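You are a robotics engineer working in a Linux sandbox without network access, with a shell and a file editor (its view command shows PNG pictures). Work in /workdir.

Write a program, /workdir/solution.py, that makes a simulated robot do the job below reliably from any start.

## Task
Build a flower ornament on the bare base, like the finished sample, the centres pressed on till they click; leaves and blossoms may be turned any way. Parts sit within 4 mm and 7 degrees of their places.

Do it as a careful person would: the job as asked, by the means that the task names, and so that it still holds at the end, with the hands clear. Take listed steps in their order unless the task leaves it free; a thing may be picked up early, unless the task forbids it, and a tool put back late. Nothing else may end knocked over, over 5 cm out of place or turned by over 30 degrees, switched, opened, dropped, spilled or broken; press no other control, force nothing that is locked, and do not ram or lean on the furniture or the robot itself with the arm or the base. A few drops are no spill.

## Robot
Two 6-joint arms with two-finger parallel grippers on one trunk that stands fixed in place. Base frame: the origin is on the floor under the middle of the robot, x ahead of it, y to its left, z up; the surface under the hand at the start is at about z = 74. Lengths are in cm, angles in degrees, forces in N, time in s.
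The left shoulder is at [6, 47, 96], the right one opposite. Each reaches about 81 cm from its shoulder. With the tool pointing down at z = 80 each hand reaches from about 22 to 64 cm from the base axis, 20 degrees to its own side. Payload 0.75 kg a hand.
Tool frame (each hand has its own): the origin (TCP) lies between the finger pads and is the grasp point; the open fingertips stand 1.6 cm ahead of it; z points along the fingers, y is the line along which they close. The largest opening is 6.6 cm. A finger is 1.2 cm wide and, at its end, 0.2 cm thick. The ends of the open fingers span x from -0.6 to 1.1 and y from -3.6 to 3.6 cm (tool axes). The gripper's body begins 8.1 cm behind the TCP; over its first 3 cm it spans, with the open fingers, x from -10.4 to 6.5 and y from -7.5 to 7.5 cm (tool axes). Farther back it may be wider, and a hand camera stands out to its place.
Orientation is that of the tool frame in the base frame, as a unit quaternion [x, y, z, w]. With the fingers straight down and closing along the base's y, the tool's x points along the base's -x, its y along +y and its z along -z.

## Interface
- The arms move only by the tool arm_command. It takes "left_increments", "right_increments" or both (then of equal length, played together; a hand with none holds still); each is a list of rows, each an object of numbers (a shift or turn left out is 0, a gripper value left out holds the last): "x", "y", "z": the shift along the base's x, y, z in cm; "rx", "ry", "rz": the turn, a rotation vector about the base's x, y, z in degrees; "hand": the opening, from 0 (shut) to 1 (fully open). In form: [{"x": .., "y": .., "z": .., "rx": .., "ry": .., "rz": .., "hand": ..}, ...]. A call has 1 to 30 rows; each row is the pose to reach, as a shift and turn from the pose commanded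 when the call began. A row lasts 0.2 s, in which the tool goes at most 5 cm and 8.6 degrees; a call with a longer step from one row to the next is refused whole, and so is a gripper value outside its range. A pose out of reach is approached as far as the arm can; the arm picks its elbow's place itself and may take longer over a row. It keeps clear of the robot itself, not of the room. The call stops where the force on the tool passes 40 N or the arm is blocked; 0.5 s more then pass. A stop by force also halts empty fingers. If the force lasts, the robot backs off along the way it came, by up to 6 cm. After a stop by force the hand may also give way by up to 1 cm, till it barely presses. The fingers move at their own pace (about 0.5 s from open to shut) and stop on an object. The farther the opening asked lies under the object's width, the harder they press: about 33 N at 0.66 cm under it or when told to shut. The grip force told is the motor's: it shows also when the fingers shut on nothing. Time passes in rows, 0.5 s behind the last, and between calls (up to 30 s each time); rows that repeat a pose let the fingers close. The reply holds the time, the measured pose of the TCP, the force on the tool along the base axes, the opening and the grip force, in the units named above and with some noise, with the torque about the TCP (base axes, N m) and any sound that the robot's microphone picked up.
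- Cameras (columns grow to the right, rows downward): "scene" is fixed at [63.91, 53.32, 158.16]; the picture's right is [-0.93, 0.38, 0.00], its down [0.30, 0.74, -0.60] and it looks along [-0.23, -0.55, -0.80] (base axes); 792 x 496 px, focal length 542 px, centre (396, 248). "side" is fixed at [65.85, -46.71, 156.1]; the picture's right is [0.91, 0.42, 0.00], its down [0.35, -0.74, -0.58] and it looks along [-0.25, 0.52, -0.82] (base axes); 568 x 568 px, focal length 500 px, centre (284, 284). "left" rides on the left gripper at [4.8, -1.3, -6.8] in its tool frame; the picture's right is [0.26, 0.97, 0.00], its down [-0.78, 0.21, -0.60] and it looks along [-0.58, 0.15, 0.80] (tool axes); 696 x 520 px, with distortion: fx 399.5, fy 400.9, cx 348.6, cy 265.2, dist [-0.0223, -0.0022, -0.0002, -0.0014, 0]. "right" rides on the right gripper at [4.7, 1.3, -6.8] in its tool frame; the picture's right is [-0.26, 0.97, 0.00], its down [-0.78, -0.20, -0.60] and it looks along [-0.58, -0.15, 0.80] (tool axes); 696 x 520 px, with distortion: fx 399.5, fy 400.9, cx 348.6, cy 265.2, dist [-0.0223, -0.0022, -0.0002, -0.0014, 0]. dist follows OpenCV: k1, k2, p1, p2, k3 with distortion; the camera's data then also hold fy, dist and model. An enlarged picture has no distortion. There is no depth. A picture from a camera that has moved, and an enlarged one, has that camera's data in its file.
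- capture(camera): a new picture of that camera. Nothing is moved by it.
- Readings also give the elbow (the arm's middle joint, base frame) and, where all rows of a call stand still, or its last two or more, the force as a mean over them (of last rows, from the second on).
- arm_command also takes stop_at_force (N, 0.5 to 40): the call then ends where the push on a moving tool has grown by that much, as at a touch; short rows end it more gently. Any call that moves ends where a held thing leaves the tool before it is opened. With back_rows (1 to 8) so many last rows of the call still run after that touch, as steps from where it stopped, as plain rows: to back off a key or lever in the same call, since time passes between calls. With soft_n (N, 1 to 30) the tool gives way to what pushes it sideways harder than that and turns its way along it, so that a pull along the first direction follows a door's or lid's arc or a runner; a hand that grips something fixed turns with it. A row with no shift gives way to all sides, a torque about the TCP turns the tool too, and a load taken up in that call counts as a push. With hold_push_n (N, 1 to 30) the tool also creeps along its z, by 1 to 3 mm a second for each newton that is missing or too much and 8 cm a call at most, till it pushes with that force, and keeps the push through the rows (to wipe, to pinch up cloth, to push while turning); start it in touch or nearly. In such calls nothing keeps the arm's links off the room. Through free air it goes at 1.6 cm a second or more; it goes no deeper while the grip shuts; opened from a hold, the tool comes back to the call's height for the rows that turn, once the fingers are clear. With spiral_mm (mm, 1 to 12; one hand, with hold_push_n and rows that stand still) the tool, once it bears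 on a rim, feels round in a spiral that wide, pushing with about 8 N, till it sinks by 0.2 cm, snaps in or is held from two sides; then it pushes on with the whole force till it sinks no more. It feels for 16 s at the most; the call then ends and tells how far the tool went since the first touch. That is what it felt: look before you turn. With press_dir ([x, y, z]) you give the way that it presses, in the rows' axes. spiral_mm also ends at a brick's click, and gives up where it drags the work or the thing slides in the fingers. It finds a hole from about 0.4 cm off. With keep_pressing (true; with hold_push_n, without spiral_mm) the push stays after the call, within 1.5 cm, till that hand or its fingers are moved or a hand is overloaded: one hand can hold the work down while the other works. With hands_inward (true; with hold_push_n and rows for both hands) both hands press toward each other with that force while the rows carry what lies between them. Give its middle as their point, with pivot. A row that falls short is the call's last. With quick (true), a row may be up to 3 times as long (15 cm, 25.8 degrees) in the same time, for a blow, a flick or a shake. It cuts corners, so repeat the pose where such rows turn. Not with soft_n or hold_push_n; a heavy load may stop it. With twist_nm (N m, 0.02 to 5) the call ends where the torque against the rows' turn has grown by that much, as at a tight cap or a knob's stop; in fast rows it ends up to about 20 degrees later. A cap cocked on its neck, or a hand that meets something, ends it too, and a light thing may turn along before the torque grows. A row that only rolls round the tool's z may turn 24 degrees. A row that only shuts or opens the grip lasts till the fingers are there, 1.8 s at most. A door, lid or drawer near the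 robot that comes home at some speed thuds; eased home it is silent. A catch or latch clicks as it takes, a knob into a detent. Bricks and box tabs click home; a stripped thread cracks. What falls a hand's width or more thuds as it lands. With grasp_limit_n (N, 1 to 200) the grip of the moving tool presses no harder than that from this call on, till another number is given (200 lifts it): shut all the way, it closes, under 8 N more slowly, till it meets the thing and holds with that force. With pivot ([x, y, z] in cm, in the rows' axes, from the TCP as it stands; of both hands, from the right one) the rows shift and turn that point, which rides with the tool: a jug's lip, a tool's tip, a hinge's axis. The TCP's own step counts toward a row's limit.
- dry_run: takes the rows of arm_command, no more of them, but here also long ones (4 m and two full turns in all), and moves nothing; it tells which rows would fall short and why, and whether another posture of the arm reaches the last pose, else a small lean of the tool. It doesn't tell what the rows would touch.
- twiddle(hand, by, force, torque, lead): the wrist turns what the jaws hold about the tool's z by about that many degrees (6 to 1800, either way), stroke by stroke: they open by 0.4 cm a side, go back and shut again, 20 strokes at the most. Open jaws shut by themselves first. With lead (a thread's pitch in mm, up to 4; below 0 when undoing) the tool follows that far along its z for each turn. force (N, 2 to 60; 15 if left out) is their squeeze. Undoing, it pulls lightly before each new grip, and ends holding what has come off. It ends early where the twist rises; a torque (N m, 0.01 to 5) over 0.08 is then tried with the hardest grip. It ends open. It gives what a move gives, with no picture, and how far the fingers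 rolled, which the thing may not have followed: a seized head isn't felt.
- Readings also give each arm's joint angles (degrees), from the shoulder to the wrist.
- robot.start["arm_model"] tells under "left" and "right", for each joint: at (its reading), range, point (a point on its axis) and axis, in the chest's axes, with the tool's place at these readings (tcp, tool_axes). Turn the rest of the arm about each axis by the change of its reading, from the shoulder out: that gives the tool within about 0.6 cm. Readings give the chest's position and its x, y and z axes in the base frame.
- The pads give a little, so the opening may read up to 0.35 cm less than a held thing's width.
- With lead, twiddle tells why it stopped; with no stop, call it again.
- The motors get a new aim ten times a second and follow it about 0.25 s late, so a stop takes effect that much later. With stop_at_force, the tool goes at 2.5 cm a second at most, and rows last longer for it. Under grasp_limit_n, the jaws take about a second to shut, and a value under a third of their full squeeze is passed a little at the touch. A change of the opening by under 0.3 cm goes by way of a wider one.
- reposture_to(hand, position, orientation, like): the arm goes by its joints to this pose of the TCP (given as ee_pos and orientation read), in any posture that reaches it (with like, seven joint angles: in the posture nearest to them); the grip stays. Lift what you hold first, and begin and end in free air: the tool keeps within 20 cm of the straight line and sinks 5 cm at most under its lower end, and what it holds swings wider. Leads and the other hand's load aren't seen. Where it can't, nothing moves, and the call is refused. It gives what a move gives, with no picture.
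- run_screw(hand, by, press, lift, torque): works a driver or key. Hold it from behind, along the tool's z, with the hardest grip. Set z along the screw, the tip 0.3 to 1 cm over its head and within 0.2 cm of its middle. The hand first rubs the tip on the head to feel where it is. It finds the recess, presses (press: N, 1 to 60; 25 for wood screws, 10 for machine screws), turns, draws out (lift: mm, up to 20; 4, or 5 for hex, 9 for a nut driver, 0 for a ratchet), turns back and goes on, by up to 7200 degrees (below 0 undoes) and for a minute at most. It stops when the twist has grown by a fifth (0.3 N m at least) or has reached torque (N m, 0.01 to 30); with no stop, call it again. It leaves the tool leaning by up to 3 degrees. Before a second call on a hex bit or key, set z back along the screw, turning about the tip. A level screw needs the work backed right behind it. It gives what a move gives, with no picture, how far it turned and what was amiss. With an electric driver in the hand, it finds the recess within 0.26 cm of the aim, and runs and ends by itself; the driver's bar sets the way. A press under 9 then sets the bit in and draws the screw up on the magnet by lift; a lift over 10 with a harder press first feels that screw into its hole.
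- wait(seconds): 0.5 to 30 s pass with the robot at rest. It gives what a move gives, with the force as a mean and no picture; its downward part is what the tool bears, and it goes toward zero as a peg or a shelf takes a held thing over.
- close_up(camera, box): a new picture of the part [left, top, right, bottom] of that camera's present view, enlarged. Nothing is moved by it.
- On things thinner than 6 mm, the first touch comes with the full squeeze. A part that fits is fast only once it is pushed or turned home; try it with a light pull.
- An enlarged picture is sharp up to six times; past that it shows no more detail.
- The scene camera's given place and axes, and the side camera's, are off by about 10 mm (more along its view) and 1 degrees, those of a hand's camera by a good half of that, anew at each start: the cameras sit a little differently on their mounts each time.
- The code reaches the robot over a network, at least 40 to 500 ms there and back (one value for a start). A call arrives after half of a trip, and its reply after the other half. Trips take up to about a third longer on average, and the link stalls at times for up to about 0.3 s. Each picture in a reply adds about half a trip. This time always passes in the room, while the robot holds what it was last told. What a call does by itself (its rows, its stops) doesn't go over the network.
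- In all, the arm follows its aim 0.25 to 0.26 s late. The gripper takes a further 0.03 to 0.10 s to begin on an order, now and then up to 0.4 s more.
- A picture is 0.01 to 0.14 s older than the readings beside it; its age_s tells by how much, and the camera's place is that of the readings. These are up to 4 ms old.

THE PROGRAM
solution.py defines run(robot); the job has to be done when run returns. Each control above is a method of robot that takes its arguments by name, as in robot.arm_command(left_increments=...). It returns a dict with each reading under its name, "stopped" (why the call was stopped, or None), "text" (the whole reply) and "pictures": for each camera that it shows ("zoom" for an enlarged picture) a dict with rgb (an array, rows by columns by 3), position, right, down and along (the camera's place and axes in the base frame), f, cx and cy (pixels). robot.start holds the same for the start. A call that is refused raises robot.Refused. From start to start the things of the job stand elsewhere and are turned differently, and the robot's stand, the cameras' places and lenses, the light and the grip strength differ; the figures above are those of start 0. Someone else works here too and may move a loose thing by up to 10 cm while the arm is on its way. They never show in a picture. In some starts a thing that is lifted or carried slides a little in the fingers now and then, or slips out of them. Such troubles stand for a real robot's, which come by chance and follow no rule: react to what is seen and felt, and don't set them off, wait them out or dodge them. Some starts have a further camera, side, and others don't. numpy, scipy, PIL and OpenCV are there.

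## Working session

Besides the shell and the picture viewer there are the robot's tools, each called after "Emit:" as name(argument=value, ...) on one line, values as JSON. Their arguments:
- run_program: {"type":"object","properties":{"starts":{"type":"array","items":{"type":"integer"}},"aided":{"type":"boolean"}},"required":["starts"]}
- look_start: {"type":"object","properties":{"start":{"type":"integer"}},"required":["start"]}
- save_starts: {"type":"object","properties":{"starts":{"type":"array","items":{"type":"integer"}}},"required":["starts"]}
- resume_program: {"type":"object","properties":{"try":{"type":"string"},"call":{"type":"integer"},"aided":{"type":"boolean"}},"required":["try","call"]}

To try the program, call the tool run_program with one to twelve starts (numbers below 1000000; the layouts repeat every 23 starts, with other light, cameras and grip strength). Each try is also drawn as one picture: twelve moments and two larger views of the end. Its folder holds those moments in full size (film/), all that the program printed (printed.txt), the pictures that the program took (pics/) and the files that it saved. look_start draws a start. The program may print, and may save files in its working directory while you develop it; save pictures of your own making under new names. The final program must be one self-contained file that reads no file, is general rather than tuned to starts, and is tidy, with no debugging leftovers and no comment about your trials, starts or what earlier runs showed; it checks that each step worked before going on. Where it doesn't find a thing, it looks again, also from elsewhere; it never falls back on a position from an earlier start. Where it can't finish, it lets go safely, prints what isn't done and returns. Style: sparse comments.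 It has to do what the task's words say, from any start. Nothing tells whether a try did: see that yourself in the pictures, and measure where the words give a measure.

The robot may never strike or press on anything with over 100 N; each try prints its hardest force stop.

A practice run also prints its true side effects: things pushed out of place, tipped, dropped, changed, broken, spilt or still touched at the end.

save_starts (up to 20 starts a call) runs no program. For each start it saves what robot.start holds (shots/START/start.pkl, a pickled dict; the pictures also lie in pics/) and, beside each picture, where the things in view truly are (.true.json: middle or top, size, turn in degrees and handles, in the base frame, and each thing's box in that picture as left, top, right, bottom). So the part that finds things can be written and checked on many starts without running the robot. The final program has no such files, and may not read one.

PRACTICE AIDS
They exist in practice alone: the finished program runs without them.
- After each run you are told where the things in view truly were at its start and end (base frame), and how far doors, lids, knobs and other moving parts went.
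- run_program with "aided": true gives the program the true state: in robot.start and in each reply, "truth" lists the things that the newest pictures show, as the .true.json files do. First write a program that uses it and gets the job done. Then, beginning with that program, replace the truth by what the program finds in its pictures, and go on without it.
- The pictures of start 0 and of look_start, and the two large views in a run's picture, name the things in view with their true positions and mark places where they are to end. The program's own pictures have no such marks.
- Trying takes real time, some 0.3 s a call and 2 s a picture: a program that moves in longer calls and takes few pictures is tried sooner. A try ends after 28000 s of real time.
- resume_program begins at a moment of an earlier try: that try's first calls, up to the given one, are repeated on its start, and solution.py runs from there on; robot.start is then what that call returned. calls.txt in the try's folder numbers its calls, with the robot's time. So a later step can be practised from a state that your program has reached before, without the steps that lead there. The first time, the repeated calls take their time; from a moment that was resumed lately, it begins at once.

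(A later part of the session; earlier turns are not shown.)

```bash
cd /workdir && cat src/45_space.py src/60_planning.py
```

```text
# ---------------------------------------------------------------- keeping clear

class Part(Body):
    """A piece of the kit. Its parent is nothing while it is loose, a hand while it is held, else what it sits on."""

    def __init__(self, kind, colour, length, T):
        super().__init__(T, None, None, SHAPES[length or kind], colour)
        self.kind, self.length, self.sort = kind, length, (kind, colour, length)
        self.score, self.seat, self.handy, self.fallen = 0.0, None, False, False
        self.unsure(0.6)

    def __str__(self):
        return f"the {self.length} cm stem" if self.length else f"the {self.colour} {self.kind}"

    @property
    def awry(self):
        return self.T[2, 2] < 0.99

    @property
    def middle(self):
        return apply(self.T, self.shape.middle)

    def unsure(self, shift):
        """Lets the next fit move the part along what it stands on, or freely if it has fallen."""
        turning = 10 if PERIOD[self.kind] else 0.1
        if self.awry or self.fallen:
            self.assume(self.local, doubt(shift, (10, 10, turning), self.shape.middle))
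        else:
            self.assume(self.local, doubt((shift, shift, 0.07), (0.5, 0.5, turning)))


def resting(shape, place, R):
    """The pose of a shape that lies at a place, turned so."""
    return pose(place - R @ shape.middle * [1, 1, 0] - (shape.cloud @ R[2]).min() * UP, R)


def covers(block, points, margin=0.0):
    """Which points lie over or under a block."""
    return np.all(np.abs(apply(inverse(block.T), points)[..., :2]) < np.array(block.shape.block[:2]) / 2 + margin, -1)


def balls_of(bodies):
    return np.vstack([[0, 0, 0, 0.0]] + [np.column_stack([apply(b.T, b.shape.balls[:, :3]), b.shape.balls[:, 3]]) for b in bodies])


def arm_balls(arm, joints, room):
    tool, points, _ = arm.kin.frames(joints)
    hand = ([(0, y, -9.2, 3.2) for y in (-5.5, -2, 2, 5.5)] + [(x, 0, -10.3, 3.0) for x in (-5, -8.5)] + [(4.7, 0, -7.3, 2.4)]
            + [(0, 0, z, 4.0) for z in (-13.5, -17, -20.5)]
            + [(0.3, s * (arm.opening / 2 + 0.55 * r), z, r) for s in (1, -1) for z, r in ((1, 0.7), (-0.4, 1.2), (-2.4, 1.9), (-5.2, 2.8))])
    hand = np.array(hand)
    links = np.vstack([np.linspace(points[1], points[2], 6), np.linspace(points[2], points[3], 7)])
    return np.vstack([np.column_stack([apply(tool, hand[:, :3]), hand[:, 3] + room]),
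                      np.column_stack([links, np.full(len(links), 4.5 + room)])])


def segment_distance(points, a, b):
    t = np.clip((points - a) @ (b - a) / ((b - a) @ (b - a)), 0, 1)
    return np.linalg.norm(points - a - t[:, None] * (b - a), axis=1)


class Room:
    """What one arm has to keep clear of, with its fingers so far open and this load (balls in the tool frame)."""

    def __init__(self, arm, bodies, more_balls, opening, load=None):
        self.arm, self.balls, self.load = arm, np.vstack([balls_of(bodies), more_balls]), load
        low, high, self.pad = hand_boxes(opening, arm.kin.side)
        self.middle, self.half = (low + high)[:, None] / 2, (high - low)[:, None] / 2
        self.corners = corners(low, high).reshape(-1, 3)
        blocks = [body for body in bodies if body.shape.block]
        self.sizes = np.array([body.shape.block for body in blocks])[:, None] / 2
        self.blocks = np.array([inverse(body.T @ pose(body.shape.block[2] / 2 * UP)) for body in blocks])

    def over(self, points):
        """How far each point is from the table and the blocks."""
        local = points @ self.blocks[:, :3, :3].transpose(0, 2, 1) + self.blocks[:, None, :3, 3]
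        return np.minimum((np.abs(local) - self.sizes).max(2).min(0), points[:, 2] - TABLE)

    def clearance(self, joints, working=False):
        """The least distance to anything; working fingers may come right down to the table and the blocks."""
        tool, points, _ = self.arm.kin.frames(joints)
        local = apply(inverse(tool), self.balls[:, :3])
        near = ((local - [0, 0, -8]) ** 2).sum(1) < 400
        local, radius = local[near], self.balls[near, 3]
        out = np.maximum(np.abs(local - self.middle) - self.half, 0)
        gaps = (np.sqrt((out * out).sum(2)) - radius).min(1, initial=9)
        floor = self.over(apply(tool, self.corners)).reshape(-1, 8).min(1)
        floor[-1] += 0.35  # the camera is a cube that turns a flat side down
        if working:
            floor[:8] = 4 * floor[:8] + 0.8
        least = [5.0, (np.minimum(gaps, floor) - self.pad).min(),
                 (segment_distance(self.balls[:, :3], points[2], points[3]) - self.balls[:, 3]).min() - 5]
        if self.load is not None:
            least.append((np.linalg.norm(local - self.load[:, None, :3], axis=2) - radius - self.load[:, 3:]).min(initial=9))
            least.append((self.over(apply(tool, self.load[:, :3])) - self.load[:, 3]).min())
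        return float(min(least))

    def free(self, a, b, start, goal):
        """Whether the way between two postures is clear; less room is asked near the ends of the whole route."""
        n = int(np.abs(b - a) @ [55, 50, 45, 15, 20, 10] / 1.8) + 2
        for i in sorted(range(1, n + 1), key=lambda i: -(i & -i)):
            joints = a + (b - a) * i / n
            place = self.arm.kin.forward(joints)[:3, 3]
            wanted = min([2.2] + [room - 0.3 + 0.12 * np.linalg.norm(place - end) for end, room in (start, goal)])
            if self.clearance(joints) < wanted:
                return False
        return True

    def way_out(self, joints):
        """Small steps of single joints that lead up and away from what is close."""
        kin, path = self.arm.kin, [joints]
        steps = np.vstack([np.eye(6), -np.eye(6), np.zeros(6)]) * [0.02, 0.02, 0.025, 0.05, 0.04, 0.06]
        while len(path) < 20 and (len(path) < 6 or self.clearance(path[-1]) < 3):
            path.append(max(path[-1] + steps, key=lambda q: 0.3 * kin.forward(q)[2, 3] - 4 * np.exp(-self.clearance(q)) + 0.1 * ease(kin, q, 0)))
        return path[1:]

    def route(self, a, b):
        """Postures to pass between a and b, or None."""
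        way = self.plain_route(a, b)
        if way is None:
            out, back = self.way_out(a), self.way_out(b)[::-1]
            between = self.plain_route(out[-1], back[0])
            way = None if between is None else out + between + back
        return way

    def plain_route(self, a, b):
        kin = self.arm.kin
        ends = [(kin.forward(q)[:3, 3], self.clearance(q)) for q in (a, b)]

        def raised(q, up, back):
            T = kin.forward(q)
            wrist = T[:3, 3] - kin.hand * T[:3, 2] - kin.shoulder
            for more in (0, 3, 6, 10):
                higher = kin.solve(shifted(T, up * UP - (back + more) * toward(heading(wrist))), q)
                if higher is not None and ease(kin, higher, 0) > -3:
                    return higher if np.abs(higher - q)[3] < 0.6 else np.r_[higher[:3], q[3:]]

        ways = [(0, 0), (4, 0), (8, 0), (13, 0), (6, 6), (19, 3), (13, 12), (25, 8), (3, 10)]
        first, last = ([q if way == (0, 0) else raised(q, *way) for way in ways] for q in (a, b))
        first = [q for q in first if q is a or (q is not None and self.free(a, q, *ends))]
        last = [q for q in last if q is b or (q is not None and self.free(q, b, *ends))]
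        pairs = sorted(itertools.product(first, last), key=lambda p: np.abs(p[0] - a)[:3].sum() + np.abs(p[1] - b)[:3].sum())
        for p, q in pairs:
            if self.free(p, q, *ends):
                return [via for via in (p, q) if via is not a and via is not b]
        home = rest_posture(self.arm)
        p = next((q for q in first if self.free(q, home, *ends)), None)
        q = next((q for q in last if self.free(home, q, *ends)), None)
        return None if p is None or q is None else [via for via in (p, home, q) if via is not a and via is not b]


def ease(kin, joints, least_bend=11.0):
    """0 for a comfortable posture, less for one near the end of reach or with a stretched or twisted wrist."""
    if joints is None or np.any(joints < kin.limits[:, 0] + 0.06) or np.any(joints > kin.limits[:, 1] - [0.06, -0.006, 0.06, 0.06, 0.06, 0.06]):
        return -99.0
    elbow, roll, bend = np.degrees([joints[2] - kin.kink, abs(joints[3]), abs(joints[4])])
    if elbow < 16 or bend < least_bend or roll > 115 or abs(joints[5]) > 2.9:
        return -99.0
    return -(2.5 * ramp(elbow, 50, 16) ** 2 + 0.6 * ramp(roll, 25, 100) + ramp(bend, 2 * least_bend + 1, least_bend)
             + 0.8 * ramp(elbow, 125, 160))


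def radial(arm, point):
    return heading(np.asarray(point) - arm.kin.shoulder)


def rest_posture(arm):
    place = arm.kin.shoulder + [17, 9 * arm.kin.side, 11]
    return arm.kin.solve(pose(place, tool_axes(radial(arm, place), 5)))


# ---------------------------------------------------------------- choosing how to hold and to place

PAD = np.array([0.55, 0, 1.35])
FINGER_ENDS = np.array([(0.92, 0, 1.66), (-0.08, 0, 1.66)])
NEVER = -50.0
Way = collections.namedtuple("Way", "merit arm hold tilt to")
Drag = collections.namedtuple("Drag", "merit arm along tilt shift")


def ranked(ways):
    return sorted((way for way in ways if way.merit > NEVER), key=lambda way: -way.merit)


def best_merit(ways):
    return max([NEVER] + [way.merit for way in ways])


class Seat:
    """A place for a part: its pose on the base, on a stem's seat or on the table, how far it slides on, and how far in a close fit."""

    def __init__(self, kind, colour, on, local, travel, length=None):
        self.kind, self.colour, self.on, self.local, self.travel, self.length = kind, colour, on, local, travel, length
        self.part, self.after, self.firm, self.turns = None, None, False, kind != "heart" and on is not None
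        self.rim = travel - SHOULDER * (kind == "leaf" and on is not None)

    @property
    def host(self):
        return self.on.part if isinstance(self.on, Seat) else self.on

    @property
    def T(self):
        return self.local if self.on is None else (self.host or self.on).T @ self.local

    def takes(self, part):
        return part.seat is None and part.sort == (self.kind, self.colour, self.length)

    def __str__(self):
        if isinstance(self.on, Seat):
            return f"the {self.kind} on {self.on}"
        return f"the {self.length} cm stem" if self.length else f"the {self.colour} {self.kind}"


def seats_on(base):
    seats = [Seat("heart", colour, base, pose([*peg, BASE_TOP]), PEG_TOP - BASE_TOP) for peg, colour in HEARTS]
    for hole, length, colour in FLOWERS:
        stem = Seat("stem", "green", base, pose([*hole, FOOT]), BASE_TOP - FOOT, length)
        seats += [stem, Seat("leaf", "green", stem, pose([0, 0, length - COLLAR]), COLLAR),
                  Seat("blossom", colour, stem, pose([0, 0, length - SHOULDER]), SHOULDER),
                  Seat("centre", "yellow", stem, pose([0, 0, length - SHOULDER + BLOSSOM_HEIGHT]), SHOULDER - BLOSSOM_HEIGHT)]
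        for before, seat in zip(seats[-4:], seats[-3:]):
            seat.after = before
    return seats


def holds(part):
    """Ways to take hold: the direction of approach in the part's frame, where along it the pads touch, and a merit."""
    if part.kind == "blossom":
        return [(36 * k, 0.57 * (-1) ** k, 0.0) for k in range(10)]
    if part.kind == "leaf":
        askew = {0: 0.0, 14: -0.15, 27: -0.7, 40: -1.3, 55: -2.2, 70: -2.2, 90: -1.5}
        return sorted({((end + side * off) % 360, 0.0, askew[off]) for end in (0, 180) for side in (1, -1) for off in askew})
    if part.kind == "heart":
        lobes = [(end + 11 * k, 0.64 * np.sign(end), -0.6 * abs(k)) for end in (90, -90) for k in range(-2, 3)]
        flanks = [(along + 14 * k, -0.39 * np.sign(along), -0.8 * abs(k)) for along in (42, 138, -42, -138) for k in (0, 1, -1)]
        return lobes + flanks + [(along, -0.7 * np.sign(along), -2.0) for along in (16, 164, -16, -164)]
    return [(along, 0.0, 0.0) for along in range(0, 360, 12)]


def tilts(part, finely=False):
    """How the fingers may lean against the part's axis, each with its merit."""
    best, span, usual = (40, 45, (15, 27, 38, 47, 55, 63, 72, 82)) if part.length else (24, 24, (0, 10, 19, 26, 32, 37, 42, 48))
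    return [(tilt, -min(2.0, ((tilt - best) / span) ** 2)) for tilt in (range(-8, 86, 4 if part.awry else 1) if finely else usual)]


def grasp(part, hold, tilt, high=1.0):
    """The tool's pose in the part's frame, and the width between the fingers; leaning fingers may grip high, to clear more."""
    along, at, _ = hold
    R = tool_axes(along, tilt)
    if part.length:
        return pose((part.length - 3.7) * UP - R @ PAD, R), 1.17
    across = np.vstack(part.shape.pieces) @ R[:, 1]
    at += 0.3 * ramp(tilt, 5, 35) if part.kind == "leaf" else 0.12 * ramp(tilt, 30, 42)
    place = at * toward(along) + (across.max() + across.min()) / 2 * R[:, 1] - R @ PAD
    low, more = {"centre": (0.38, 0.12), "heart": (0.35, 0.23), "blossom": (0.25, 0.2), "leaf": (0.16, 0.1)}[part.kind]
    place[2] = low + more * high * (part.kind == "centre" or ramp(tilt, 33, 41)) - (FINGER_ENDS @ R[2]).min()
    return pose(place, R), float(np.ptp(across))


def hook(part, along, tilt):
    """The tool's pose in the part's frame, with a corner of the shut fingertips in its hole."""
    R = tool_axes(along, tilt)
    return pose(part.shape.holes[0].mean(0) - 0.3 * UP - R @ FINGER_ENDS[0], R)


def opening_for(width):
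    return min(6.6, width + 1.4)


def merit(room, T, near=None):
    """How good a pose is to work in: 0 at best, under NEVER where it will not do."""
    joints = room.arm.kin.solve(T, near)
    comfort = ease(room.arm.kin, joints)
    if comfort < NEVER:
        return comfort
    gap = room.clearance(joints, working=True)
    return -99.0 if gap < -0.15 else comfort - 2.5 * ramp(gap, 1.3, 0.1) ** 2 - 4 * ramp(gap, 0.1, -0.15)


def lookout_over(room, T):
    """A posture back from a grasp, from which the hand camera shows the part and the way to it is free."""
    along, kin = toward(heading(T[:3, 1]) - 90), room.arm.kin
    slope, near = np.degrees(np.arctan2(-T[2, 2], T[:3, 2] @ along)) - 36, kin.solve(T)
    for more, far in ((22, 7.5), (36, 7.5), (10, 7.5), (48, 7.5), (30, 5.0), (55, 5.0)):
        rise = np.radians(slope + more)
        back = far * (np.sin(rise) * UP - np.cos(rise) * along)
        path = (kin.solve(shifted(T, share * back + (1 - share) * 2.2 * UP), near) for share in (1, 0.66, 0.33))
        if all(ease(kin, joints, 0) > NEVER and room.clearance(joints) > least for joints, least in zip(path, (0.8, 0.4, 0.2))):
            return kin.solve(shifted(T, back), near)


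class Planner:
    """Weighs the ways in which one part can be taken to its seat."""

    def __init__(self, bench, part, seat):
        self.bench, self.part, self.seat = bench, part, seat
        self.rooms, self.grasps = {}, {}

    def grasp(self, hold, tilt):
        if (hold, tilt) not in self.grasps:
            self.grasps[hold, tilt] = grasp(self.part, hold, tilt)
        return self.grasps[hold, tilt]

    def room(self, arm, width, seat=None, finished=False):
        key = (arm, round(width, 1), seat if seat and seat.on else None, finished)
        if key not in self.rooms:
            without = [self.part] + own_bodies(self.bench, seat)
            self.rooms[key] = self.bench.room(arm, opening_for(width), without, alone=True, finished=finished)
        return self.rooms[key]

    def taking(self, arm, hold, tilt, T, finished):
        """The merit of a hold on the part at a pose, as things stand or with the ornament finished."""
        inside, width = self.grasp(hold, tilt)
        room = self.room(arm, width, None, finished)
        value = merit(room, T @ inside)
        if value > NEVER:
            value = min(value, *(merit(room, shifted(T @ inside, up * UP)) for up in (1.5, 3)))
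        if value < NEVER or lookout_over(room, T @ inside) is None:
            return -99.0
        return value - self.bench.setback(self.part, arm, T @ inside) - 4 * abs((T @ inside)[2, 1])

    def putting(self, arm, hold, tilt, seat):
        inside, width = self.grasp(hold, tilt)
        return placement(self.room(arm, width, seat), inside, seat)[0]

    def takings(self, finished=False, finely=False):
        """For each arm and tilt, the best few holds on the part where it is; the best of all first."""
        ways = []
        for arm, (tilt, liking) in itertools.product(self.bench.arms, tilts(self.part, finely or self.part.awry)):
            found = [(self.taking(arm, hold, tilt, self.part.T, finished) + hold[2] + liking, hold) for hold in holds(self.part)]
            ways += [Way(value, arm, hold, tilt, None) for value, hold in sorted(found, reverse=True)[:6 if self.part.kind == "heart" else 1]]
        return ranked(ways) if best_merit(ways) > -4.5 or finely or finished or self.part.awry else self.takings(finely=True)

    def direct(self, takings):
        return ranked(Way(way.merit + self.putting(way.arm, way.hold, way.tilt, self.seat), *way[1:4], self.seat) for way in takings)

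    def ways(self, to_seat=True):
        """Ways to the seat, or to a stop on the way there; the best first."""
        takings = self.takings()
        ways = self.direct(takings) if to_seat else []
        if best_merit(ways) > -3.2:
            return ways
        return (self.drags(best_merit(takings)) if best_merit(takings) < -3.2 else []) or ranked(ways + self.relays(takings))

    def drags(self, to_beat):
        """Ways to draw the part along the table by its hole, to where it is easier to take."""
        part, ways = self.part, []
        if not part.shape.holes or part.awry or part.T[2, 3] > TABLE + 1:
            return ways
        place, others = part.T[:3, 3], balls_of([body for body in self.bench.things() if body is not part])
        nearest = min(self.bench.arms, key=lambda arm: flat(place - arm.kin.shoulder))
        for veer, far in itertools.product(range(-60, 61, 30), (2.0, 3.5, 5.0)):
            shift = -far * toward(radial(nearest, place) + veer)
            if segment_distance(others[:, :3] * [1, 1, 0], place * [1, 1, 0], (place + shift) * [1, 1, 0]).min() < part.shape.radius + 1.2:
                continue
            hooks = ranked(self.hooking(arm, radial(arm, place) + side - heading(part.T[:3, 0]), tilt, shift) for arm in self.bench.arms
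                           for side, tilt in itertools.product(range(-24, 25, 12), range(26, 55, 2)))
            then = max(self.taking(arm, hold, tilt, shifted(part.T, shift), False) + hold[2] + liking for arm in self.bench.arms
                       for tilt, liking in tilts(part) for hold in holds(part)) if hooks else NEVER
            ways += [way._replace(merit=then + 0.3 * way.merit) for way in hooks[:1] if then + 0.3 * way.merit > to_beat]
        return ranked(ways)

    def hooking(self, arm, along, tilt, shift):
        room, tool = self.room(arm, 0.0), self.part.T @ hook(self.part, along, tilt)
        value = min(merit(room, shifted(tool, step)) for step in (0 * UP, 3 * UP, shift / 2, shift, shift + 3 * UP))
        if value > NEVER and lookout_over(room, tool) is None:
            value = -99.0
        return Drag(value - self.bench.setback(self.part, arm, tool), arm, along, tilt, shift)

    def relays(self, takings):
        last = ranked(Way(self.putting(arm, hold, tilt, self.seat) + hold[2] + liking, arm, hold, tilt, self.seat) for arm in self.bench.arms
                      for tilt, liking in tilts(self.part) for hold in holds(self.part)[:1 if self.seat.turns else None])[:4]
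        ways = []
        for stop in self.stops() if last and takings else ():
            there = ranked(Way(way.merit + self.putting(way.arm, way.hold, way.tilt, stop), *way[1:4], stop) for way in takings[:10])
            if there:
                on = max(way.merit + self.taking(way.arm, hold, way.tilt, stop.T, stop.on is None) + hold[2] * self.seat.turns
                         for way in last for hold in (holds(self.part) if self.seat.turns else [way.hold]))
                ways.append(there[0]._replace(merit=0.6 * (there[0].merit + on) - 2.2 if on > NEVER else on))
        return ranked(ways)

    def stops(self):
        """Places to put the part down on the way: empty holes for a stem, free spots on the table for the others."""
        bench, part = self.bench, self.part
        if part.length:
            stems = [p.T[:3, 3] for p in bench.parts if p.length]
            stops = [Seat("stem", "green", bench.base, pose([*hole, FOOT]), BASE_TOP - FOOT, part.length) for hole, n, _ in FLOWERS if n != part.length]
            return [stop for stop in stops if min(flat(stop.T[:3, 3] - at) for at in stems) > 2]
        turns = {"heart": range(0, 360, 20), "leaf": range(0, 180, 15), "blossom": (0, 12, 24), "centre": (0,)}[part.kind]
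        stops = [Seat(part.kind, part.colour, None, pose(spot, yawed(yaw)), 0.0) for spot in free_spots(bench, part) for yaw in turns]
        for stop in stops:
            stop.turns = part.kind == "centre"
        return stops


def free_spots(bench, part):
    """The roomiest places on the table for a part, handy to both arms."""
    balls = balls_of([body for body in bench.things() if body is not part])
    grid = table_grid(1.0).reshape(-1, 3)
    grid = np.array([p for p in grid if 22 < p[0] < 58 and abs(p[1]) < 25 and bench.floor(p) == TABLE])
    gap = np.array([(np.linalg.norm(balls[:, :2] - spot[:2], axis=1) - balls[:, 3]).min() for spot in grid]) - part.shape.radius
    worth = np.where(gap > min(1, gap.max() - 1), np.minimum(gap, 3.5) - 0.1 * np.linalg.norm((grid[:, :2] - [30, 0]) * [0.7, 1], axis=1), -99)
    spots = []
    while len(spots) < 6 and worth.max() > NEVER:
        spots.append(grid[np.argmax(worth)])
        worth[np.linalg.norm(grid - spots[-1], axis=1) < 7] = -99
    return spots


def own_bodies(bench, seat):
    """What the fingers straddle or just clear, by design, when they work at a seat."""
    if seat is None or seat.on is None:
        return []
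    if seat.kind == "heart":
        return [min(bench.pegs, key=lambda peg: flat(peg.T[:3, 3] - seat.T[:3, 3]))]
    return [p for p in bench.parts if p is seat.host or (p.parent is seat.host and seat.host is not bench.base and seat.host)]


def placement(room, inside, seat):
    """The merit of the best turn for a part on its seat, and that turn; inside is the tool's pose in the part's frame."""
    T, best = seat.T, (-99.0, 0.0)
    natural = radial(room.arm, T[:3, 3]) + 90 - heading((T @ inside)[:3, 1])
    for yaw in natural + np.arange(-72, 73, 9) if seat.turns else (0.0,):
        tool = T @ pose(R=yawed(yaw)) @ inside
        value = merit(room, tool)
        if value > best[0]:
            near = room.arm.kin.solve(tool)
            value = min([value] + [merit(room, shifted(tool, up * UP), near) for up in (seat.travel / 2 + 0.5, seat.travel + 2)])
            best = max(best, (value, yaw))
    return best
```

```bash
cd /workdir && cat x9.py devtail.py src/40_calibration.py
```

```text
def run(robot):
    bench = Bench(robot)
    bench.survey()
    job = Job(bench)
    rng = np.random.default_rng(int(abs(robot.start["left_ee_pos"][0]) * 100))
    seats = [s for s in job.seats if s.length]
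    done = 0
    for k in rng.permutation(4):
        seat = seats[k]
        part = next(p for p in bench.parts if seat.takes(p))
        planner = Planner(bench, part, seat)
        ways = planner.direct(planner.takings())
        if not ways or done >= 2:
            continue
        done += 1
        way = ways[0]; arm = way.arm
        try:
            take(bench, arm, part, way.hold, way.tilt)
            yaw = hover(bench, arm, seat)
            ins = Insertion(bench, arm, seat, yaw); ins.gather(); rim = seat.rim
            ins.dip(seat.travel + 1.55, seat.travel + 0.65)
            log("STEM", seat, arm.hand, way.tilt, np.degrees(arm.q))
            out = toward(radial(arm, seat.T[:3, 3])); side = np.cross(UP, out)
            def rel():
                o = seat.T[:3, :3] @ ins.offset(); return np.array([o @ out, o @ side, o[2] - rim])
            for n in range(26):
                before = part.local.copy()
                ins.matches = [m for m in ins.matches if m["body"].origin is not part][-8:]
                if not ins.again(): break
                log("TURN", difference(before, part.local) * [1, 1, 1, 57, 57, 57])
                if angle_between(part.local[:3, 2], inverse(grasp(part, way.hold, way.tilt)[0])[:3, 2]) > 9: break
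                ins.dip(rim + 1.25, rim + 0.5); h0 = rel(); f0 = arm.force[2]
                r = rng.choice([0.05, -0.05, -0.15, -0.25]); v = int(rng.integers(4))
                ins.dip(rim + 0.8, rim - 0.5, aside=r * out); h1 = rel(); f1 = arm.force[2] - f0
                h2 = h1; f2 = f1
                if h1[2] > -0.33:
                    now = arm.aim; J = np.linalg.pinv(arm.kin.jacobian(arm.joints))[:, :3]
                    if v == 0: D = [-0.25 * UP, -0.5 * UP, -0.5 * UP]
                    if v == 1: D = [-0.3 * out, -0.6 * out, -0.6 * out, -0.3 * out, 0 * out, -0.15 * UP, -0.15 * UP]
                    if v == 2: D = [0.5 * (-out * np.cos(a) + side * np.sin(a)) for a in np.arange(11) * 2 * np.pi / 10] + [0 * out, -0.15 * UP, -0.15 * UP]
                    if v == 3: D = [0.7 * side, 0.7 * side, -0.7 * side, -0.7 * side, 0.6 * side - 0.4 * out, 0.6 * side - 0.4 * out, -0.6 * side - 0.5 * out, -0.6 * side - 0.5 * out, 0 * out, -0.15 * UP, -0.15 * UP]
                    arm.send([now] + [now + J @ d for d in D]); h2 = rel(); f2 = arm.force[2] - f0
                log("TRY", seat.length, arm.hand, way.tilt, r, v, h0, h1, f1, h2, f2)
                if h2[2] < -0.3:
                    arm.slide(ins.goal(rim + 0.6), step=0.4)
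                ins.dip(rim + 1.4, rim + 0.6)
            if ins.enter() and ins.lower() < 1:
                release(arm, seat.host, seat.local @ pose(R=yawed(yaw)), seat.travel + 2); part.seat, seat.part = seat, part
            else: job.recover()
        except Failed as e:
            log("FAILED", e); job.recover()
    for arm in bench.arms: bench.park(arm)


# ---- development only
import pickle, time, traceback
np.set_printoptions(precision=2, suppress=True, linewidth=200)
_LOG = None
_STATE = dict(calls=0, time=0.0, pic=0)
def log(*a):
    global _LOG
    if _LOG is None: _LOG = open('log.txt', 'w')
    print('[%d %.0f]' % (_STATE['calls'], _STATE['time']), *[('%.2f' % x if isinstance(x, (float, np.floating)) else x) for x in a], file=_LOG, flush=True)
def draw(view, bodies, scale=1):
    im = np.clip(view.picture['rgb'] * view.gain * 255, 0, 255).astype(np.uint8)[..., ::-1].copy()
    if scale != 1: im = cv2.resize(im, None, fx=scale, fy=scale, interpolation=cv2.INTER_CUBIC)
    for b in bodies:
        P, uv, n, h = outline(view, b, 5.0)
        for u, k in zip(uv, h): cv2.circle(im, tuple(np.round(((u + .5) * scale - .5) * 16).astype(int).tolist()), 13, (0, 255, 255) if k else (255, 255, 0), -1, cv2.LINE_AA, 4)
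    return im
def show(tag, view, bodies):
    import os
    os.makedirs('dbg', exist_ok=True)
    _STATE['pic'] += 1
    cv2.imwrite('dbg/%04d_%03d_%s.jpg' % (_STATE['calls'], _STATE['pic'], tag), draw(view, bodies), [1, 88])
class Recorder:
    def __init__(self, robot):
        self._r, self.start, self.Refused = robot, robot.start, robot.Refused
        self._f = open('rec.pkl', 'wb'); pickle.dump(robot.start, self._f)
    def __getattr__(self, name):
        def call(**kw):
            r = getattr(self._r, name)(**kw)
            _STATE['calls'] += 1; _STATE['time'] = r.get('time', _STATE['time']); _STATE['last'] = r
            if r.get('truth'): _STATE['truth'] = r['truth']
            slim = dict(r, pictures={k: dict(p, rgb=None) for k, p in r.get('pictures', {}).items()})
            pickle.dump((name, kw, slim), self._f); self._f.flush()
            return r
        return call
_run = run
def run(robot):
    t = time.process_time()
    try: _run(Recorder(robot))
    except Exception: log(traceback.format_exc()); print(traceback.format_exc()[-600:])
    log('cpu', time.process_time() - t)


# ---------------------------------------------------------------- calibration

def whitener(covariance):
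    return np.linalg.inv(np.linalg.cholesky(covariance))


class Calibration:
    """Finds the joint offsets and camera mounts of both arms from their pictures of the base and the fingers."""

    def __init__(self, arms, base):
        self.arms, self.base, self.guess = list(arms), base.copy(), base.copy()
        self.views, self.fingers = [], {}

    def add_view(self, arm, camera):
        """camera: a body that was fitted to the base at its present estimate."""
        read = arm.read @ inverse(arm.kin.forward(arm.q))
        self.views.append((arm, read, arm.q, arm.kin.load(arm.q), inverse(self.base) @ camera.T,
                           whitener(camera.spread + doubt(0.03, 0.1))))

    def add_fingers(self, arm, camera):
        self.fingers[arm] = (camera.local, whitener(camera.spread + doubt(0.02, 0.2)))

    def solve(self):
        def unpack(x):
            fixes = {arm: x[3 + 16 * i:19 + 16 * i] * Arm.UNSURE for i, arm in enumerate(self.arms)}
            return self.guess @ pose([3 * x[0], 3 * x[1], 0], yawed(3 * x[2])), fixes

        def errors(x):
            base, fixes = unpack(x)
            mounts = {arm: arm.nominal_mount @ moved_by(fixes[arm][10:]) for arm in self.arms}
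            rows = [white @ difference(base @ seen, read @ arm.kin.forward(q + arm.offsets(load, fixes[arm])) @ mounts[arm])
                    for arm, read, q, load, seen, white in self.views]
            return np.array(rows + [white @ difference(seen, mounts[arm]) for arm, (seen, white) in self.fingers.items()])

        shift = difference(self.guess, self.base)
        x = np.r_[shift[:2] / 3, np.degrees(shift[5]) / 3, np.concatenate([arm.fix / Arm.UNSURE for arm in self.arms])]
        for step in range(4):
            e = errors(x)
            J = np.stack([(errors(x + 1e-4 * d) - e) / 1e-4 for d in np.eye(len(x))], -1).reshape(-1, len(x))
            w = np.repeat(1 / (1 + (e ** 2).sum(1) / 16 * (step > 0)), 6)
            x = x - np.linalg.solve(J.T @ (J * w[:, None]) + np.eye(len(x)), J.T @ (w * e.ravel()) + x)
        self.base, fixes = unpack(x)
        for arm in self.arms:
            arm.fix = fixes[arm]
        return np.linalg.norm(errors(x), axis=1)


def white_balance(picture):
    """Gains that turn the table to a middle grey."""
    view = View(picture, Body(camera_pose(picture)), np.ones(3))
    spots = np.array([(x, y, TABLE) for x in np.arange(22, 68, 0.7) for y in np.arange(-30, 30, 0.7)])
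    uv, depth = view.project(spots)
    uv = uv[view.inside(uv, 2) & (depth > 1)].astype(int)
    colours = cv2.blur(view.rgb, (3, 3))[uv[:, 1], uv[:, 0]] + 0.004 if len(uv) > 200 else view.rgb[::8, ::8].reshape(-1, 3) + 0.004
    colours = colours[colours.mean(1) > 0.6 * np.percentile(colours.mean(1), 50)]
    tint = np.log(colours / colours.mean(1, keepdims=True))
    for keep in (70, 60):
        off = np.linalg.norm(tint - np.median(tint, 0), axis=1)
        near = off <= np.percentile(off, keep)
        colours, tint = colours[near], tint[near]
    return 0.5 / np.median(colours.mean(1)) / np.exp(np.median(tint, 0))


def fit_fingers(arm, pictures, opening):
    """The camera's place in the tool frame, from the fingers in the mean of several pictures."""
    mean = np.mean([p["rgb"] / np.median(p["rgb"]) for p in pictures], 0) * 128
    picture, best = dict(pictures[0], rgb=mean), None
    fingers, camera = Body(np.eye(4), shape=gripper(opening), colour="dark"), Body(arm.mount)
    view = View(picture, camera, np.ones(3))
    for depth in np.arange(-2.4, 2.5, 0.6):
        view.camera = Body(arm.nominal_mount @ pose([0, 0, depth]), doubt((0.5, 0.5, 1.0), 0.7))
        scan(view, fingers, 1.8)
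        view.camera.prior = arm.nominal_mount
        fit([(view, fingers)], (0.4, 0.3, 0.2, 0.1, 0.05, 0.03))
        score, length = agreement(view, fingers)
        if length > 6 and (best is None or score > best[0]):
            best = (score, view.camera)
    return best or (0.0, None)
```

```bash
cd /workdir && cat src/55_bench.py
```

```text
# ---------------------------------------------------------------- what is on the table

SURE = 0.8
KIT = {**{("blossom", colour, None): 1 for _, _, colour in FLOWERS}, **{("heart", colour, None): 1 for _, colour in HEARTS},
       ("leaf", "green", None): len(FLOWERS), ("centre", "yellow", None): len(FLOWERS), **{("stem", "green", n): 1 for n in LENGTHS}}


class Bench:
    """The cameras, the arms, and all that is known of the things on the table."""

    def __init__(self, robot):
        self.robot, self.lenses = robot, robot.start["pictures"]
        self.arms = [Arm(robot, hand) for hand in HANDS]
        self.gain = {name: white_balance(picture) for name, picture in self.lenses.items()}
        self.fixed = {name: Body(camera_pose(p), doubt(1.2, 1.2)) for name, p in self.lenses.items() if name not in HANDS}
        self.lookouts = {arm: lookouts(arm) for arm in self.arms}
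        self.base, self.rack, self.stand = None, None, Body(pose([0, 0, 77.3]), shape=STAND)
        self.pegs, self.sample, self.parts, self.slots = [], [], [], {}
        # spots examined in this search; places where a close look found nothing; where parts fell; where one was missed last
        self.tried, self.misses, self.falls, self.last_seen = [], [], [], None
        self.setbacks = []

    def other(self, arm):
        return self.arms[arm is self.arms[0]]

    def loose(self):
        return [part for part in self.parts if part.parent is None]

    def things(self):
        return [body for body in (self.stand, self.base, self.rack) if body] + self.pegs + self.sample + self.parts

    def setback(self, part, arm, tool):
        """How much it counts against this pose of the tool that like ones have failed on the part."""
        return sum(0.9 * np.exp(-(angle_between(tool[:3, 1], then[:3, 1]) / 18) ** 2) for sort, who, then in self.setbacks
                   if sort == part.sort and who is arm and flat(tool[:3, 3] - then[:3, 3]) < 3.5)

    def look(self, eye, points=None):
        """A view from an arm or from a fixed camera, enlarged on these points."""
        riding = isinstance(eye, Arm)
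        name = eye.hand if riding else eye
        lens = self.lenses[name]
        size = np.array(lens["rgb"].shape[1::-1])
        low, width = np.zeros(2), size
        if points is not None:
            local = apply(inverse(eye.T @ eye.mount if riding else self.fixed[eye].T), points)
            uv = [lens["cx"], lens["cy"]] + lens["f"] * local[:, :2] / np.maximum(local[:, 2:], 1)
            uv = np.clip(uv, 0, size)
            width = np.clip((np.ptp(uv, axis=0) / size).max(), 1 / 6, 1) * size
            low = np.clip((uv.min(0) + uv.max(0) - width) / 2, 0, size - width)
        picture = self.robot.close_up(camera=name, box=[int(v) for v in (*low, *(low + width))])["pictures"]["zoom"]
        blockers = self.blockers()
        return View(picture, Body(eye.mount, None, eye.frame) if riding else self.fixed[eye], self.gain[name], blockers)

    def blockers(self):
        arms = [body for arm in self.arms for body in arm.bodies()]
        return arms + [Twin(body) if any(body is arm.held for arm in self.arms) else body for body in self.things()]

    # moving

    def room(self, arm, opening=None, without=(), alone=False, other_also_at=(), finished=False):
        other, bodies = self.other(arm), self.things() + (ornament(self.base.T)[1:] if finished else [])
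        bodies = [body for body in bodies if body is not arm.held and body not in without]
        balls = np.zeros((0, 4)) if alone else np.vstack([arm_balls(other, q, 1.0) for q in (other.joints, *other_also_at)])
        load = None if arm.held is None or arm.held in without else arm.held.shape.balls.copy()
        if load is not None:
            load[:, :3] = apply(arm.held.local, load[:, :3])
        return Room(arm, bodies, balls, arm.opening if opening is None else opening, load)

    def travel(self, arm, joints, opening=None, rest=2):
        """Takes an arm to a posture, clear of all things; the other arm makes way if it has to."""
        self.make_way(arm, [joints])
        for attempt in range(2):
            way = self.room(arm, max(arm.opening, opening or 0)).route(arm.joints, joints)
            if way is not None:
                return arm.follow([q for via in way for q in (via, via)] + [joints], opening, rest)
            if attempt == 0:
                self.park(self.other(arm))
        raise Failed("no free way")

    def make_way(self, arm, postures):
        """Parks the other arm if it stands near one of these postures."""
        other = self.other(arm)
        mine, others = np.vstack([arm_balls(arm, q, 0) for q in postures]), arm_balls(other, other.joints, 0)
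        if (np.linalg.norm(mine[:, None, :3] - others[:, :3], axis=2) - mine[:, 3:] - others[:, 3]).min() < 2.5:
            self.park(other)

    def park(self, arm):
        home = rest_posture(arm)
        if np.abs(arm.joints - home).max() > 0.15:
            way = self.room(arm).route(arm.joints, home)
            if way is None:
                raise Failed("no free way")
            arm.follow([q for via in way for q in (via, via)] + [home])

    # finding the base, and learning the arms' errors from it

    def fit_slab(self, eye, guess):
        """A slab of the base's size, fitted to an enlarged view."""
        view = self.look(eye, apply(guess, BASE.cloud * [1.3, 1.8, 1]))
        view.camera, view.blockers = Body(view.camera.T), []
        slab = Body(guess, doubt((2, 2, 0.05 if self.base else 1), (0.2, 0.2, 6) if self.base else (1.2, 1.2, 6)), None, BASE, "clay")
        scan(view, slab, 3, range(-9, 10, 3))
        fit([(view, slab)], (1, 0.6, 0.4, 0.25, 0.15))
        return view, slab

    def find_base(self, views):
        """Tells the bare base from the sample by its flowers, and its front from its back by its holes."""
        about, slabs = pose(R=yawed(180)), []
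        for eye, wide in views:
            for guess in slab_guesses(wide):
                view, slab = self.fit_slab(eye, guess)
                flowers, T = max(((bloom(wide, T), T) for T in (slab.T, slab.T @ about)), key=lambda pair: pair[0])
                if flowers < 0.3:
                    slab.local = slab.prior = max(slab.T, slab.T @ about, key=lambda T: hole_darkness(view, T))
                    fit([(view, slab)], (0.25, 0.15, 0.1))
                    T = slab.T
                share, length = agreement(view, slab)
                slabs.append((share * min(length, 80), flowers, on_table(T)))
                log("slab", eye if isinstance(eye, str) else eye.hand, T[:3, 3], heading(T[:3, 0]), share, length, flowers)  #D
        slabs.sort(key=lambda slab: -slab[0])
        sample = next((T for score, flowers, T in slabs if flowers >= 0.3 and score > 12), None)
        if sample is not None:
            self.sample = ornament(sample)
        bare = [T for score, flowers, T in slabs if flowers < 0.3 and score > 32
                and (sample is None or flat(T[:3, 3] - sample[:3, 3]) > 9)]
        return bare[0] if bare else None

    def check_base(self):
        """Finds the base again if it no longer is where it was."""
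        found = []
        for name in self.fixed:
            near = [T for T in slab_guesses(self.look(name)) if flat(T[:3, 3] - self.base.T[:3, 3]) < 13]
            for T in near:
                view, slab = self.fit_slab(name, T if T[:3, 0] @ self.base.T[:3, 0] > 0 else T @ pose(R=yawed(180)))
                found.append((np.prod(agreement(view, slab)) - np.prod(agreement(view, self.base)), on_table(slab.T)))
        log("check base", [(gain, difference(self.base.T, T)) for gain, T in found])  #D
        for gain, T in sorted(found, key=lambda pair: -pair[0])[:1]:
            if gain > 20 and np.abs(apply(T, BASE.cloud) - apply(self.base.T, BASE.cloud)).max() > 0.6:
                self.set_base(T)

    def set_base(self, T):
        if self.base is None:
            self.base = Body(T, None, None, BASE, "clay")
            self.pegs = [Body(pose([*peg, BASE_TOP]), None, self.base, PEG, "wood") for peg, _ in HEARTS]
        self.base.local, self.base.prior = T.copy(), T.copy()

    def register(self, view, covariance, radius):
        """Fits the view's camera to the base; tells whether the base was well seen."""
        camera, view.camera = view.camera, Body(view.camera.T, covariance)
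        base = Body(self.base.T, None, None, BASE, "clay")
        blockers, view.blockers = view.blockers, [b for b in view.blockers if b is not self.base]
        if camera.parent:
            view.blockers = [Body(inverse(camera.local), None, view.camera, b.shape) for b in blockers if b.parent is camera.parent]
        scan(view, base, radius)
        fit([(view, base)], (1.2, 0.8, 0.5, 0.3, 0.15, 0.08, 0.05))
        share, length = agreement(view, base)
        log("  register", share, length)  #D
        view.blockers = blockers
        if share < 0.6 or length < 25:
            view.camera = camera
        return view.camera is not camera

    def calibrate(self):
        """Shows the base to each hand camera from many postures; gives those views."""
        calibration, views = Calibration(self.arms, self.base.T), []
        for arm in self.arms:
            pictures, good = [], 0
            for joints in base_lookouts(self.lookouts[arm], self.base.T, arm.joints):
                self.travel(arm, joints)
                view = self.look(arm)
                pictures.append(view.picture)
                views.append((view, arm, arm.read, arm.q))
                if self.register(view, doubt(2, 4), 6 if good < 3 else 2.5):
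                    calibration.add_view(arm, view.camera)
                    good += 1
                view.cache.clear()
                if len(pictures) % 4 == 0:
                    share, camera = fit_fingers(arm, pictures, arm.opening)
                    log("  fingers", share)  #D
                    if share > 0.5:
                        calibration.add_fingers(arm, camera)
                if good:
                    left = calibration.solve()
                    log("  left", left)  #D
                    self.set_base(calibration.base)
                if good >= 7 and len(pictures) % 4 == 0 and arm in calibration.fingers:
                    break
            log("fix", np.degrees(arm.fix[:10]), arm.fix[10:13], np.degrees(arm.fix[13:]))  #D
            self.park(arm)
            if good < 4:
                raise Failed(f"the {arm.hand} camera did not make out the base")
        for view, arm, read, q in views:
            frame = Body(arm.true(read, q))
            view.camera, view.blockers = Body(arm.mount, None, frame), [Body(np.eye(4), None, frame, gripper(arm.opening))]
        return [view for view, *_ in views]

    # finding the loose parts

    def floor(self, place):
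        """The height of what a part would lie on at a place; None on the sample."""
        if self.sample and covers(self.sample[0], place, 0.5):
            return None
        return TABLE + BASE_TOP * any(covers(block, place) for block in (self.base, self.rack) if block)

    def has_fallen(self, sort, place):
        return any(what == sort and (sort[0] == "stem" or flat(where - place) < 30) for what, where in self.falls)

    def rivals(self, sort, place):
        """The known parts that a find at a place would have to be instead of."""
        return [p for p in self.loose() if flat(p.middle - place) < 1.6 + 0.5 * p.shape.radius
                and (p.sort == sort or not (p.length or self.has_fallen(sort, place)))]

    def lacking(self, least=SURE):
        """The sorts of the kit that are not all known as surely as this."""
        return [sort for sort, count in KIT.items() if count > sum(p.sort == sort and (p.score > least or bool(p.parent)) for p in self.parts)]

    def plain(self, view):
        """The view with its camera held fast, and only the arms and the tall things in its way."""
        view = copy.copy(view)
        view.camera = Body(view.camera.T)
        low = [p for p in self.loose() if not p.length or p.fallen]
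        view.blockers = [b for b in view.blockers if b.shape.balls.size == 0] + [b for b in self.things() if b not in low]
        return view

    def poses_at(self, view, sort, spot):
        """How a part that shows at a spot may lie: flat on the table or, after a fall, anyhow and on the base or the rack too."""
        kind, _, length = sort
        shape, fallen, uv = SHAPES[length or kind], self.has_fallen(sort, spot[:3, 3]), view.project(spot[:3, 3] + 0.7 * UP)[0]
        poses = []
        for R, level in itertools.product(attitudes(kind), (TABLE, TABLE + BASE_TOP)) if fallen else [(np.eye(3), TABLE)]:
            R = spot[:3, :3] @ R
            middle = view.on_plane(uv, apply(resting(shape, level * UP, R), shape.middle)[2])
            if self.floor(middle) == level and not hidden(view, None, middle[None])[0]:
                poses.append(resting(shape, np.r_[middle[:2], level], R))
        return poses

    def examine(self, view, sort, poses):
        part = recognise(view, sort, poses)
        part.score *= 0.75 ** sum(what == sort and flat(where - part.middle) < 1 for what, where in self.misses)
        part.fallen = self.has_fallen(sort, part.middle)
        return part

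    def detect(self, view):
        """Adds the lacking parts that a view shows lying."""
        view = self.plain(view)
        for sort in self.lacking():
            for spot in spots_of(view, *sort) if sort[0] != "stem" or sort in dict(self.falls) else ():
                place = spot[:3, 3]
                px = view.f / view.project(place)[1]
                tried = sum(what == sort and flat(where - place) < 1.5 and px < 1.4 * then for what, where, then in self.tried)
                poses = self.poses_at(view, sort, spot) if tried < 3 and all(p.score <= SURE for p in self.rivals(sort, place)) else []
                if poses:
                    self.tried.append((sort, place, px))
                    part = self.examine(view, sort, poses)
                    near = self.rivals(sort, part.middle)
                    if part.score > max([0.5] + [p.score for p in near]):
                        self.parts = [p for p in self.parts if p not in near] + [part]
        view.cache.clear()

    def confirm(self):
        """Takes a closer look at the doubtful parts, and drops those that are more than the kit has."""
        for part in [p for p in self.loose() if not p.length and p.score <= SURE and p.sort in self.lacking()]:
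            place, scores = part.middle, []
            for eye in self.fixed:
                if part.score <= SURE and not hidden(View(self.lenses[eye], self.fixed[eye], 1, self.blockers()), part, place[None])[0]:
                    view = self.plain(self.look(eye, place + corners(-4 * np.ones(3), 4 * np.ones(3))))
                    closer = self.examine(view, part.sort, [part.T])
                    show("confirm", view, [closer])  #D
                    scores.append(closer.score)
                    part.score = max(scores)
        for sort, count in KIT.items():
            ranked = sorted((p for p in self.parts if p.sort == sort), key=lambda p: -p.score - bool(p.parent))
            self.parts = [p for p in self.parts if p not in ranked[count:] and (p.score > 0.4 or p.parent)]

    def detect_stems(self, views):
        """Adds the stems that the views show standing, in the rack or in the base."""
        lengths = [n for n in LENGTHS if not any(p.length == n and p.parent for p in self.parts)]
        found = []
        for spot in stem_spots(views):
            if self.floor(spot) is None or any(p.length and p.parent and flat(p.T[:3, 3] - spot) < 2.5 for p in self.parts):
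                continue
            best = [copy.copy(view) for view in views_round(views, spot)]
            for view in best:
                view.camera = Body(view.camera.T, doubt(0.1, 0.1))
                view.blockers = [Body(pose(spot), shape=SOCKET), self.base] + [b for b in view.blockers if b.shape.balls.size == 0]
            for length in lengths if best else ():
                stem = Part("stem", "green", length, pose(spot + FOOT * UP))
                fit([(view, stem) for view in best], (0.5, 0.3, 0.2, 0.1))
                stem.score = sum(mean_agreement(best, stem, around)[0] for around in (None, apply(stem.T, length * UP))) / 2
                log("  stem", spot, length, stem.T[:2, 3], stem.score, len(best))  #D
                found += [stem] * (stem.score > 0.45)
            for view in best:
                view.cache.clear()
        stems, known = [], [p for p in self.loose() if p.length]
        for stem in sorted(found, key=lambda s: -s.score) + known:
            if not any(p.length == stem.length or flat(p.middle - stem.middle) < 2.5 for p in stems):
                stems.append(stem)
        self.parts = [p for p in self.parts if p not in known] + stems
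        self.place_rack([p for p in stems if p in found and not covers(self.base, p.middle)])

    def find_stems(self, views):
        """Where these views leave a stem in doubt, the hands look at it from more sides."""
        self.detect_stems(views)
        doubtful = [p.T[:3, 3] for p in self.loose() if p.length and not p.fallen and p.score < SURE]
        if doubtful:
            place, options = np.mean(doubtful, 0), []
            for arm in self.arms:
                room = self.room(arm, alone=True)
                for joints, camera in self.lookouts[arm]:
                    seen, far = in_sight(camera, place + corners(np.array([-3, -3, 2]), np.array([3, 3, 15])))
                    if seen.all() and room.clearance(joints) > 3:
                        options.append((1 / far.mean(), heading(place - camera[:3, 3]), (arm, joints)))
            for arm, joints in varied(options, 4):
                self.travel(arm, joints)
                views = views + [self.look(arm)]
            self.detect_stems(views)

    def place_rack(self, stems):
        """The rack is known by the stems that stand in it."""
        places = np.reshape([p.T[:3, 3] for p in stems], (-1, 3))
        shifts = [apply(inverse(self.rack.T), p.T[:3, 3]) - self.slots[p.length] for p in stems if p.length in self.slots]
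        if len(stems) > max(1, len(self.slots)) or len(stems) == len(LENGTHS):
            along = heading(places[0] - max(places, key=lambda p: flat(p - places[0])))
            self.rack = Body(on_table(pose(places.mean(0), yawed(along))), shape=RACK)
            self.slots = {p.length: apply(inverse(self.rack.T), p.T[:3, 3]) for p in stems}
        elif len(shifts) > 1 and np.ptp(shifts, axis=0).max() < 2:
            self.rack.local = on_table(self.rack.T @ pose(np.mean(shifts, 0)))

    def tiles(self, near):
        """Enlarged views that together cover the table, as far as the fixed cameras see it."""
        for x, y in sorted(itertools.product((32, 61), (-28, 0, 28)), key=lambda tile: flat(tile - near[:2])):
            for name in self.fixed:
                yield self.look(name, np.array([(x + i * 18, y + j * 17.5, TABLE) for i in (-1, 1) for j in (-1, 1)]))

    def sweep(self, near):
        """Views of the hand cameras that cover the table twice over, beginning around a place."""
        spots = table_grid(2.5, 72).reshape(-1, 3) + UP
        spots = spots[np.abs(spots[:, 1]) < 44]
        worth = 0.15 + np.exp(-(np.linalg.norm(spots - near, axis=1) / 14) ** 2)
        options = [(arm, joints, *in_sight(camera, spots)) for arm in self.arms for joints, camera in self.lookouts[arm]]
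        for _ in range(16):
            gains = [worth @ (seen * ramp(far, 55, 32)) for _, _, seen, far in options]
            arm, joints, seen, far = options.pop(int(np.argmax(gains)))
            if self.room(arm, alone=True).clearance(joints) > 3:
                self.travel(arm, joints)
                view = self.look(arm)
                worth[seen & (far < 45) & ~hidden(view, None, spots)] *= 0.2
                yield view

    def search(self, near, found):
        """Looks over the table, with the fixed cameras and then from the hands, till what is wanted is found."""
        self.tried = []
        for arm in self.arms:
            self.park(arm)
        if any(kind == "stem" for kind, _, _ in self.lacking(0)):
            views = [self.look(name) for name in self.fixed] + list(itertools.islice(self.sweep(near), 6))
            self.find_stems(views)
            for view in views:
                self.detect(view)
        for view in () if found() else itertools.chain(self.tiles(near), self.sweep(near)):
            self.detect(view)
            if found():
                break
        for arm in self.arms:
            self.park(arm)
        self.confirm()

    def complete(self):
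        return not self.lacking(0) and all(kind == "stem" for kind, _, _ in self.lacking(0.7))

    def survey(self):
        for arm in self.arms:
            self.park(arm)
        wide = [(name, self.look(name)) for name in self.fixed]
        T = self.find_base(wide)
        for arm in self.arms * 2:
            if T is None:
                self.travel(arm, base_lookouts(self.lookouts[arm], pose([50, 0, TABLE]), arm.joints)[1 + len(wide)])
                wide.append((arm, self.look(arm)))
                T = self.find_base(wide[-1:])
                self.park(arm)
        if T is None:
            raise Failed("the bare base was not found")
        self.set_base(T)
        views = self.calibrate()
        for name in self.fixed:
            view = self.look(name, apply(self.base.T, BASE.cloud * [1.4, 2, 1]))
            if self.register(view, doubt(1.2, 1.2), 5):
                self.fixed[name].local = view.camera.T
        self.find_stems(views + [view for eye, view in wide if eye in self.fixed])
        for view in views:
            self.detect(view)
        for arm in self.arms:
            self.park(arm)
        self.confirm()
        if not self.complete():
            self.search(self.base.T[:3, 3], self.complete)


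def ornament(T):
    """The bodies of a finished ornament at this pose."""
    bodies = [Body(T, shape=BASE)] + [Body(T @ pose([*peg, BASE_TOP]), shape=SHAPES["heart"]) for peg, _ in HEARTS]
    for hole, length, _ in FLOWERS:
        bodies.append(Body(T @ pose([*hole, FOOT]), shape=SHAPES[length]))
        bodies += [Body(T @ pose([*hole, FOOT + length - down]), shape=SHAPES[kind])
                   for kind, down in (("blossom", COLLAR), ("blossom", SHOULDER), ("centre", SHOULDER - BLOSSOM_HEIGHT))]
    return bodies


def lookouts(arm):
    """Postures high over the table, each with its camera's pose."""
    found = []
    for far, side, height, tilt, turned in itertools.product(range(26, 70, 8), range(-10, 101, 12), (97, 104), (-20, 0, 20, 40), (-35, 0, 35)):
        azimuth = arm.kin.side * side
        place = arm.kin.shoulder * [1, 1, 0] + far * toward(azimuth) + height * UP
        if place[0] < 18 or place[0] > 60 or abs(place[1]) > 45:
            continue
        T = pose(place, tool_axes(azimuth + turned, tilt))
        joints = arm.kin.solve(T)
        if ease(arm.kin, joints) > -1.2:
            found.append((joints, T @ arm.mount))
    return found


def in_sight(camera, points):
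    """Which points a hand camera shows, clear of its own hand, and how far off they are."""
    local = apply(inverse(camera), points)
    x, y = (local[..., k] / np.maximum(local[..., 2], 0.1) for k in (0, 1))
    return (np.abs(x) < 0.82) & (y > -0.6) & (y < 0.1), np.linalg.norm(local, axis=-1)


def base_lookouts(postures, base, now):
    """Postures that show the base and differ as much as they can, in batches of four that are quick to visit."""
    points, pool = apply(base, BASE.cloud), []
    for joints, camera in postures:
        seen, far = in_sight(camera, points)
        if seen.mean() > 0.7 and far.mean() < 46:
            pool.append(joints)
    chosen = [min(pool, key=lambda q: np.abs(q - np.mean(pool, 0)).sum())]
    while len(chosen) < 12:
        chosen.append(max(pool, key=lambda q: min(np.linalg.norm((q - c) * [2, 2, 2, 1, 1, 0.5]) for c in chosen)))
    tour = chosen[:1]
    for batch in (chosen[1:8], chosen[8:]):
        while batch:
            tour.append(batch.pop(int(np.argmin([np.abs(q - tour[-1]).max() for q in batch]))))
    return tour
```

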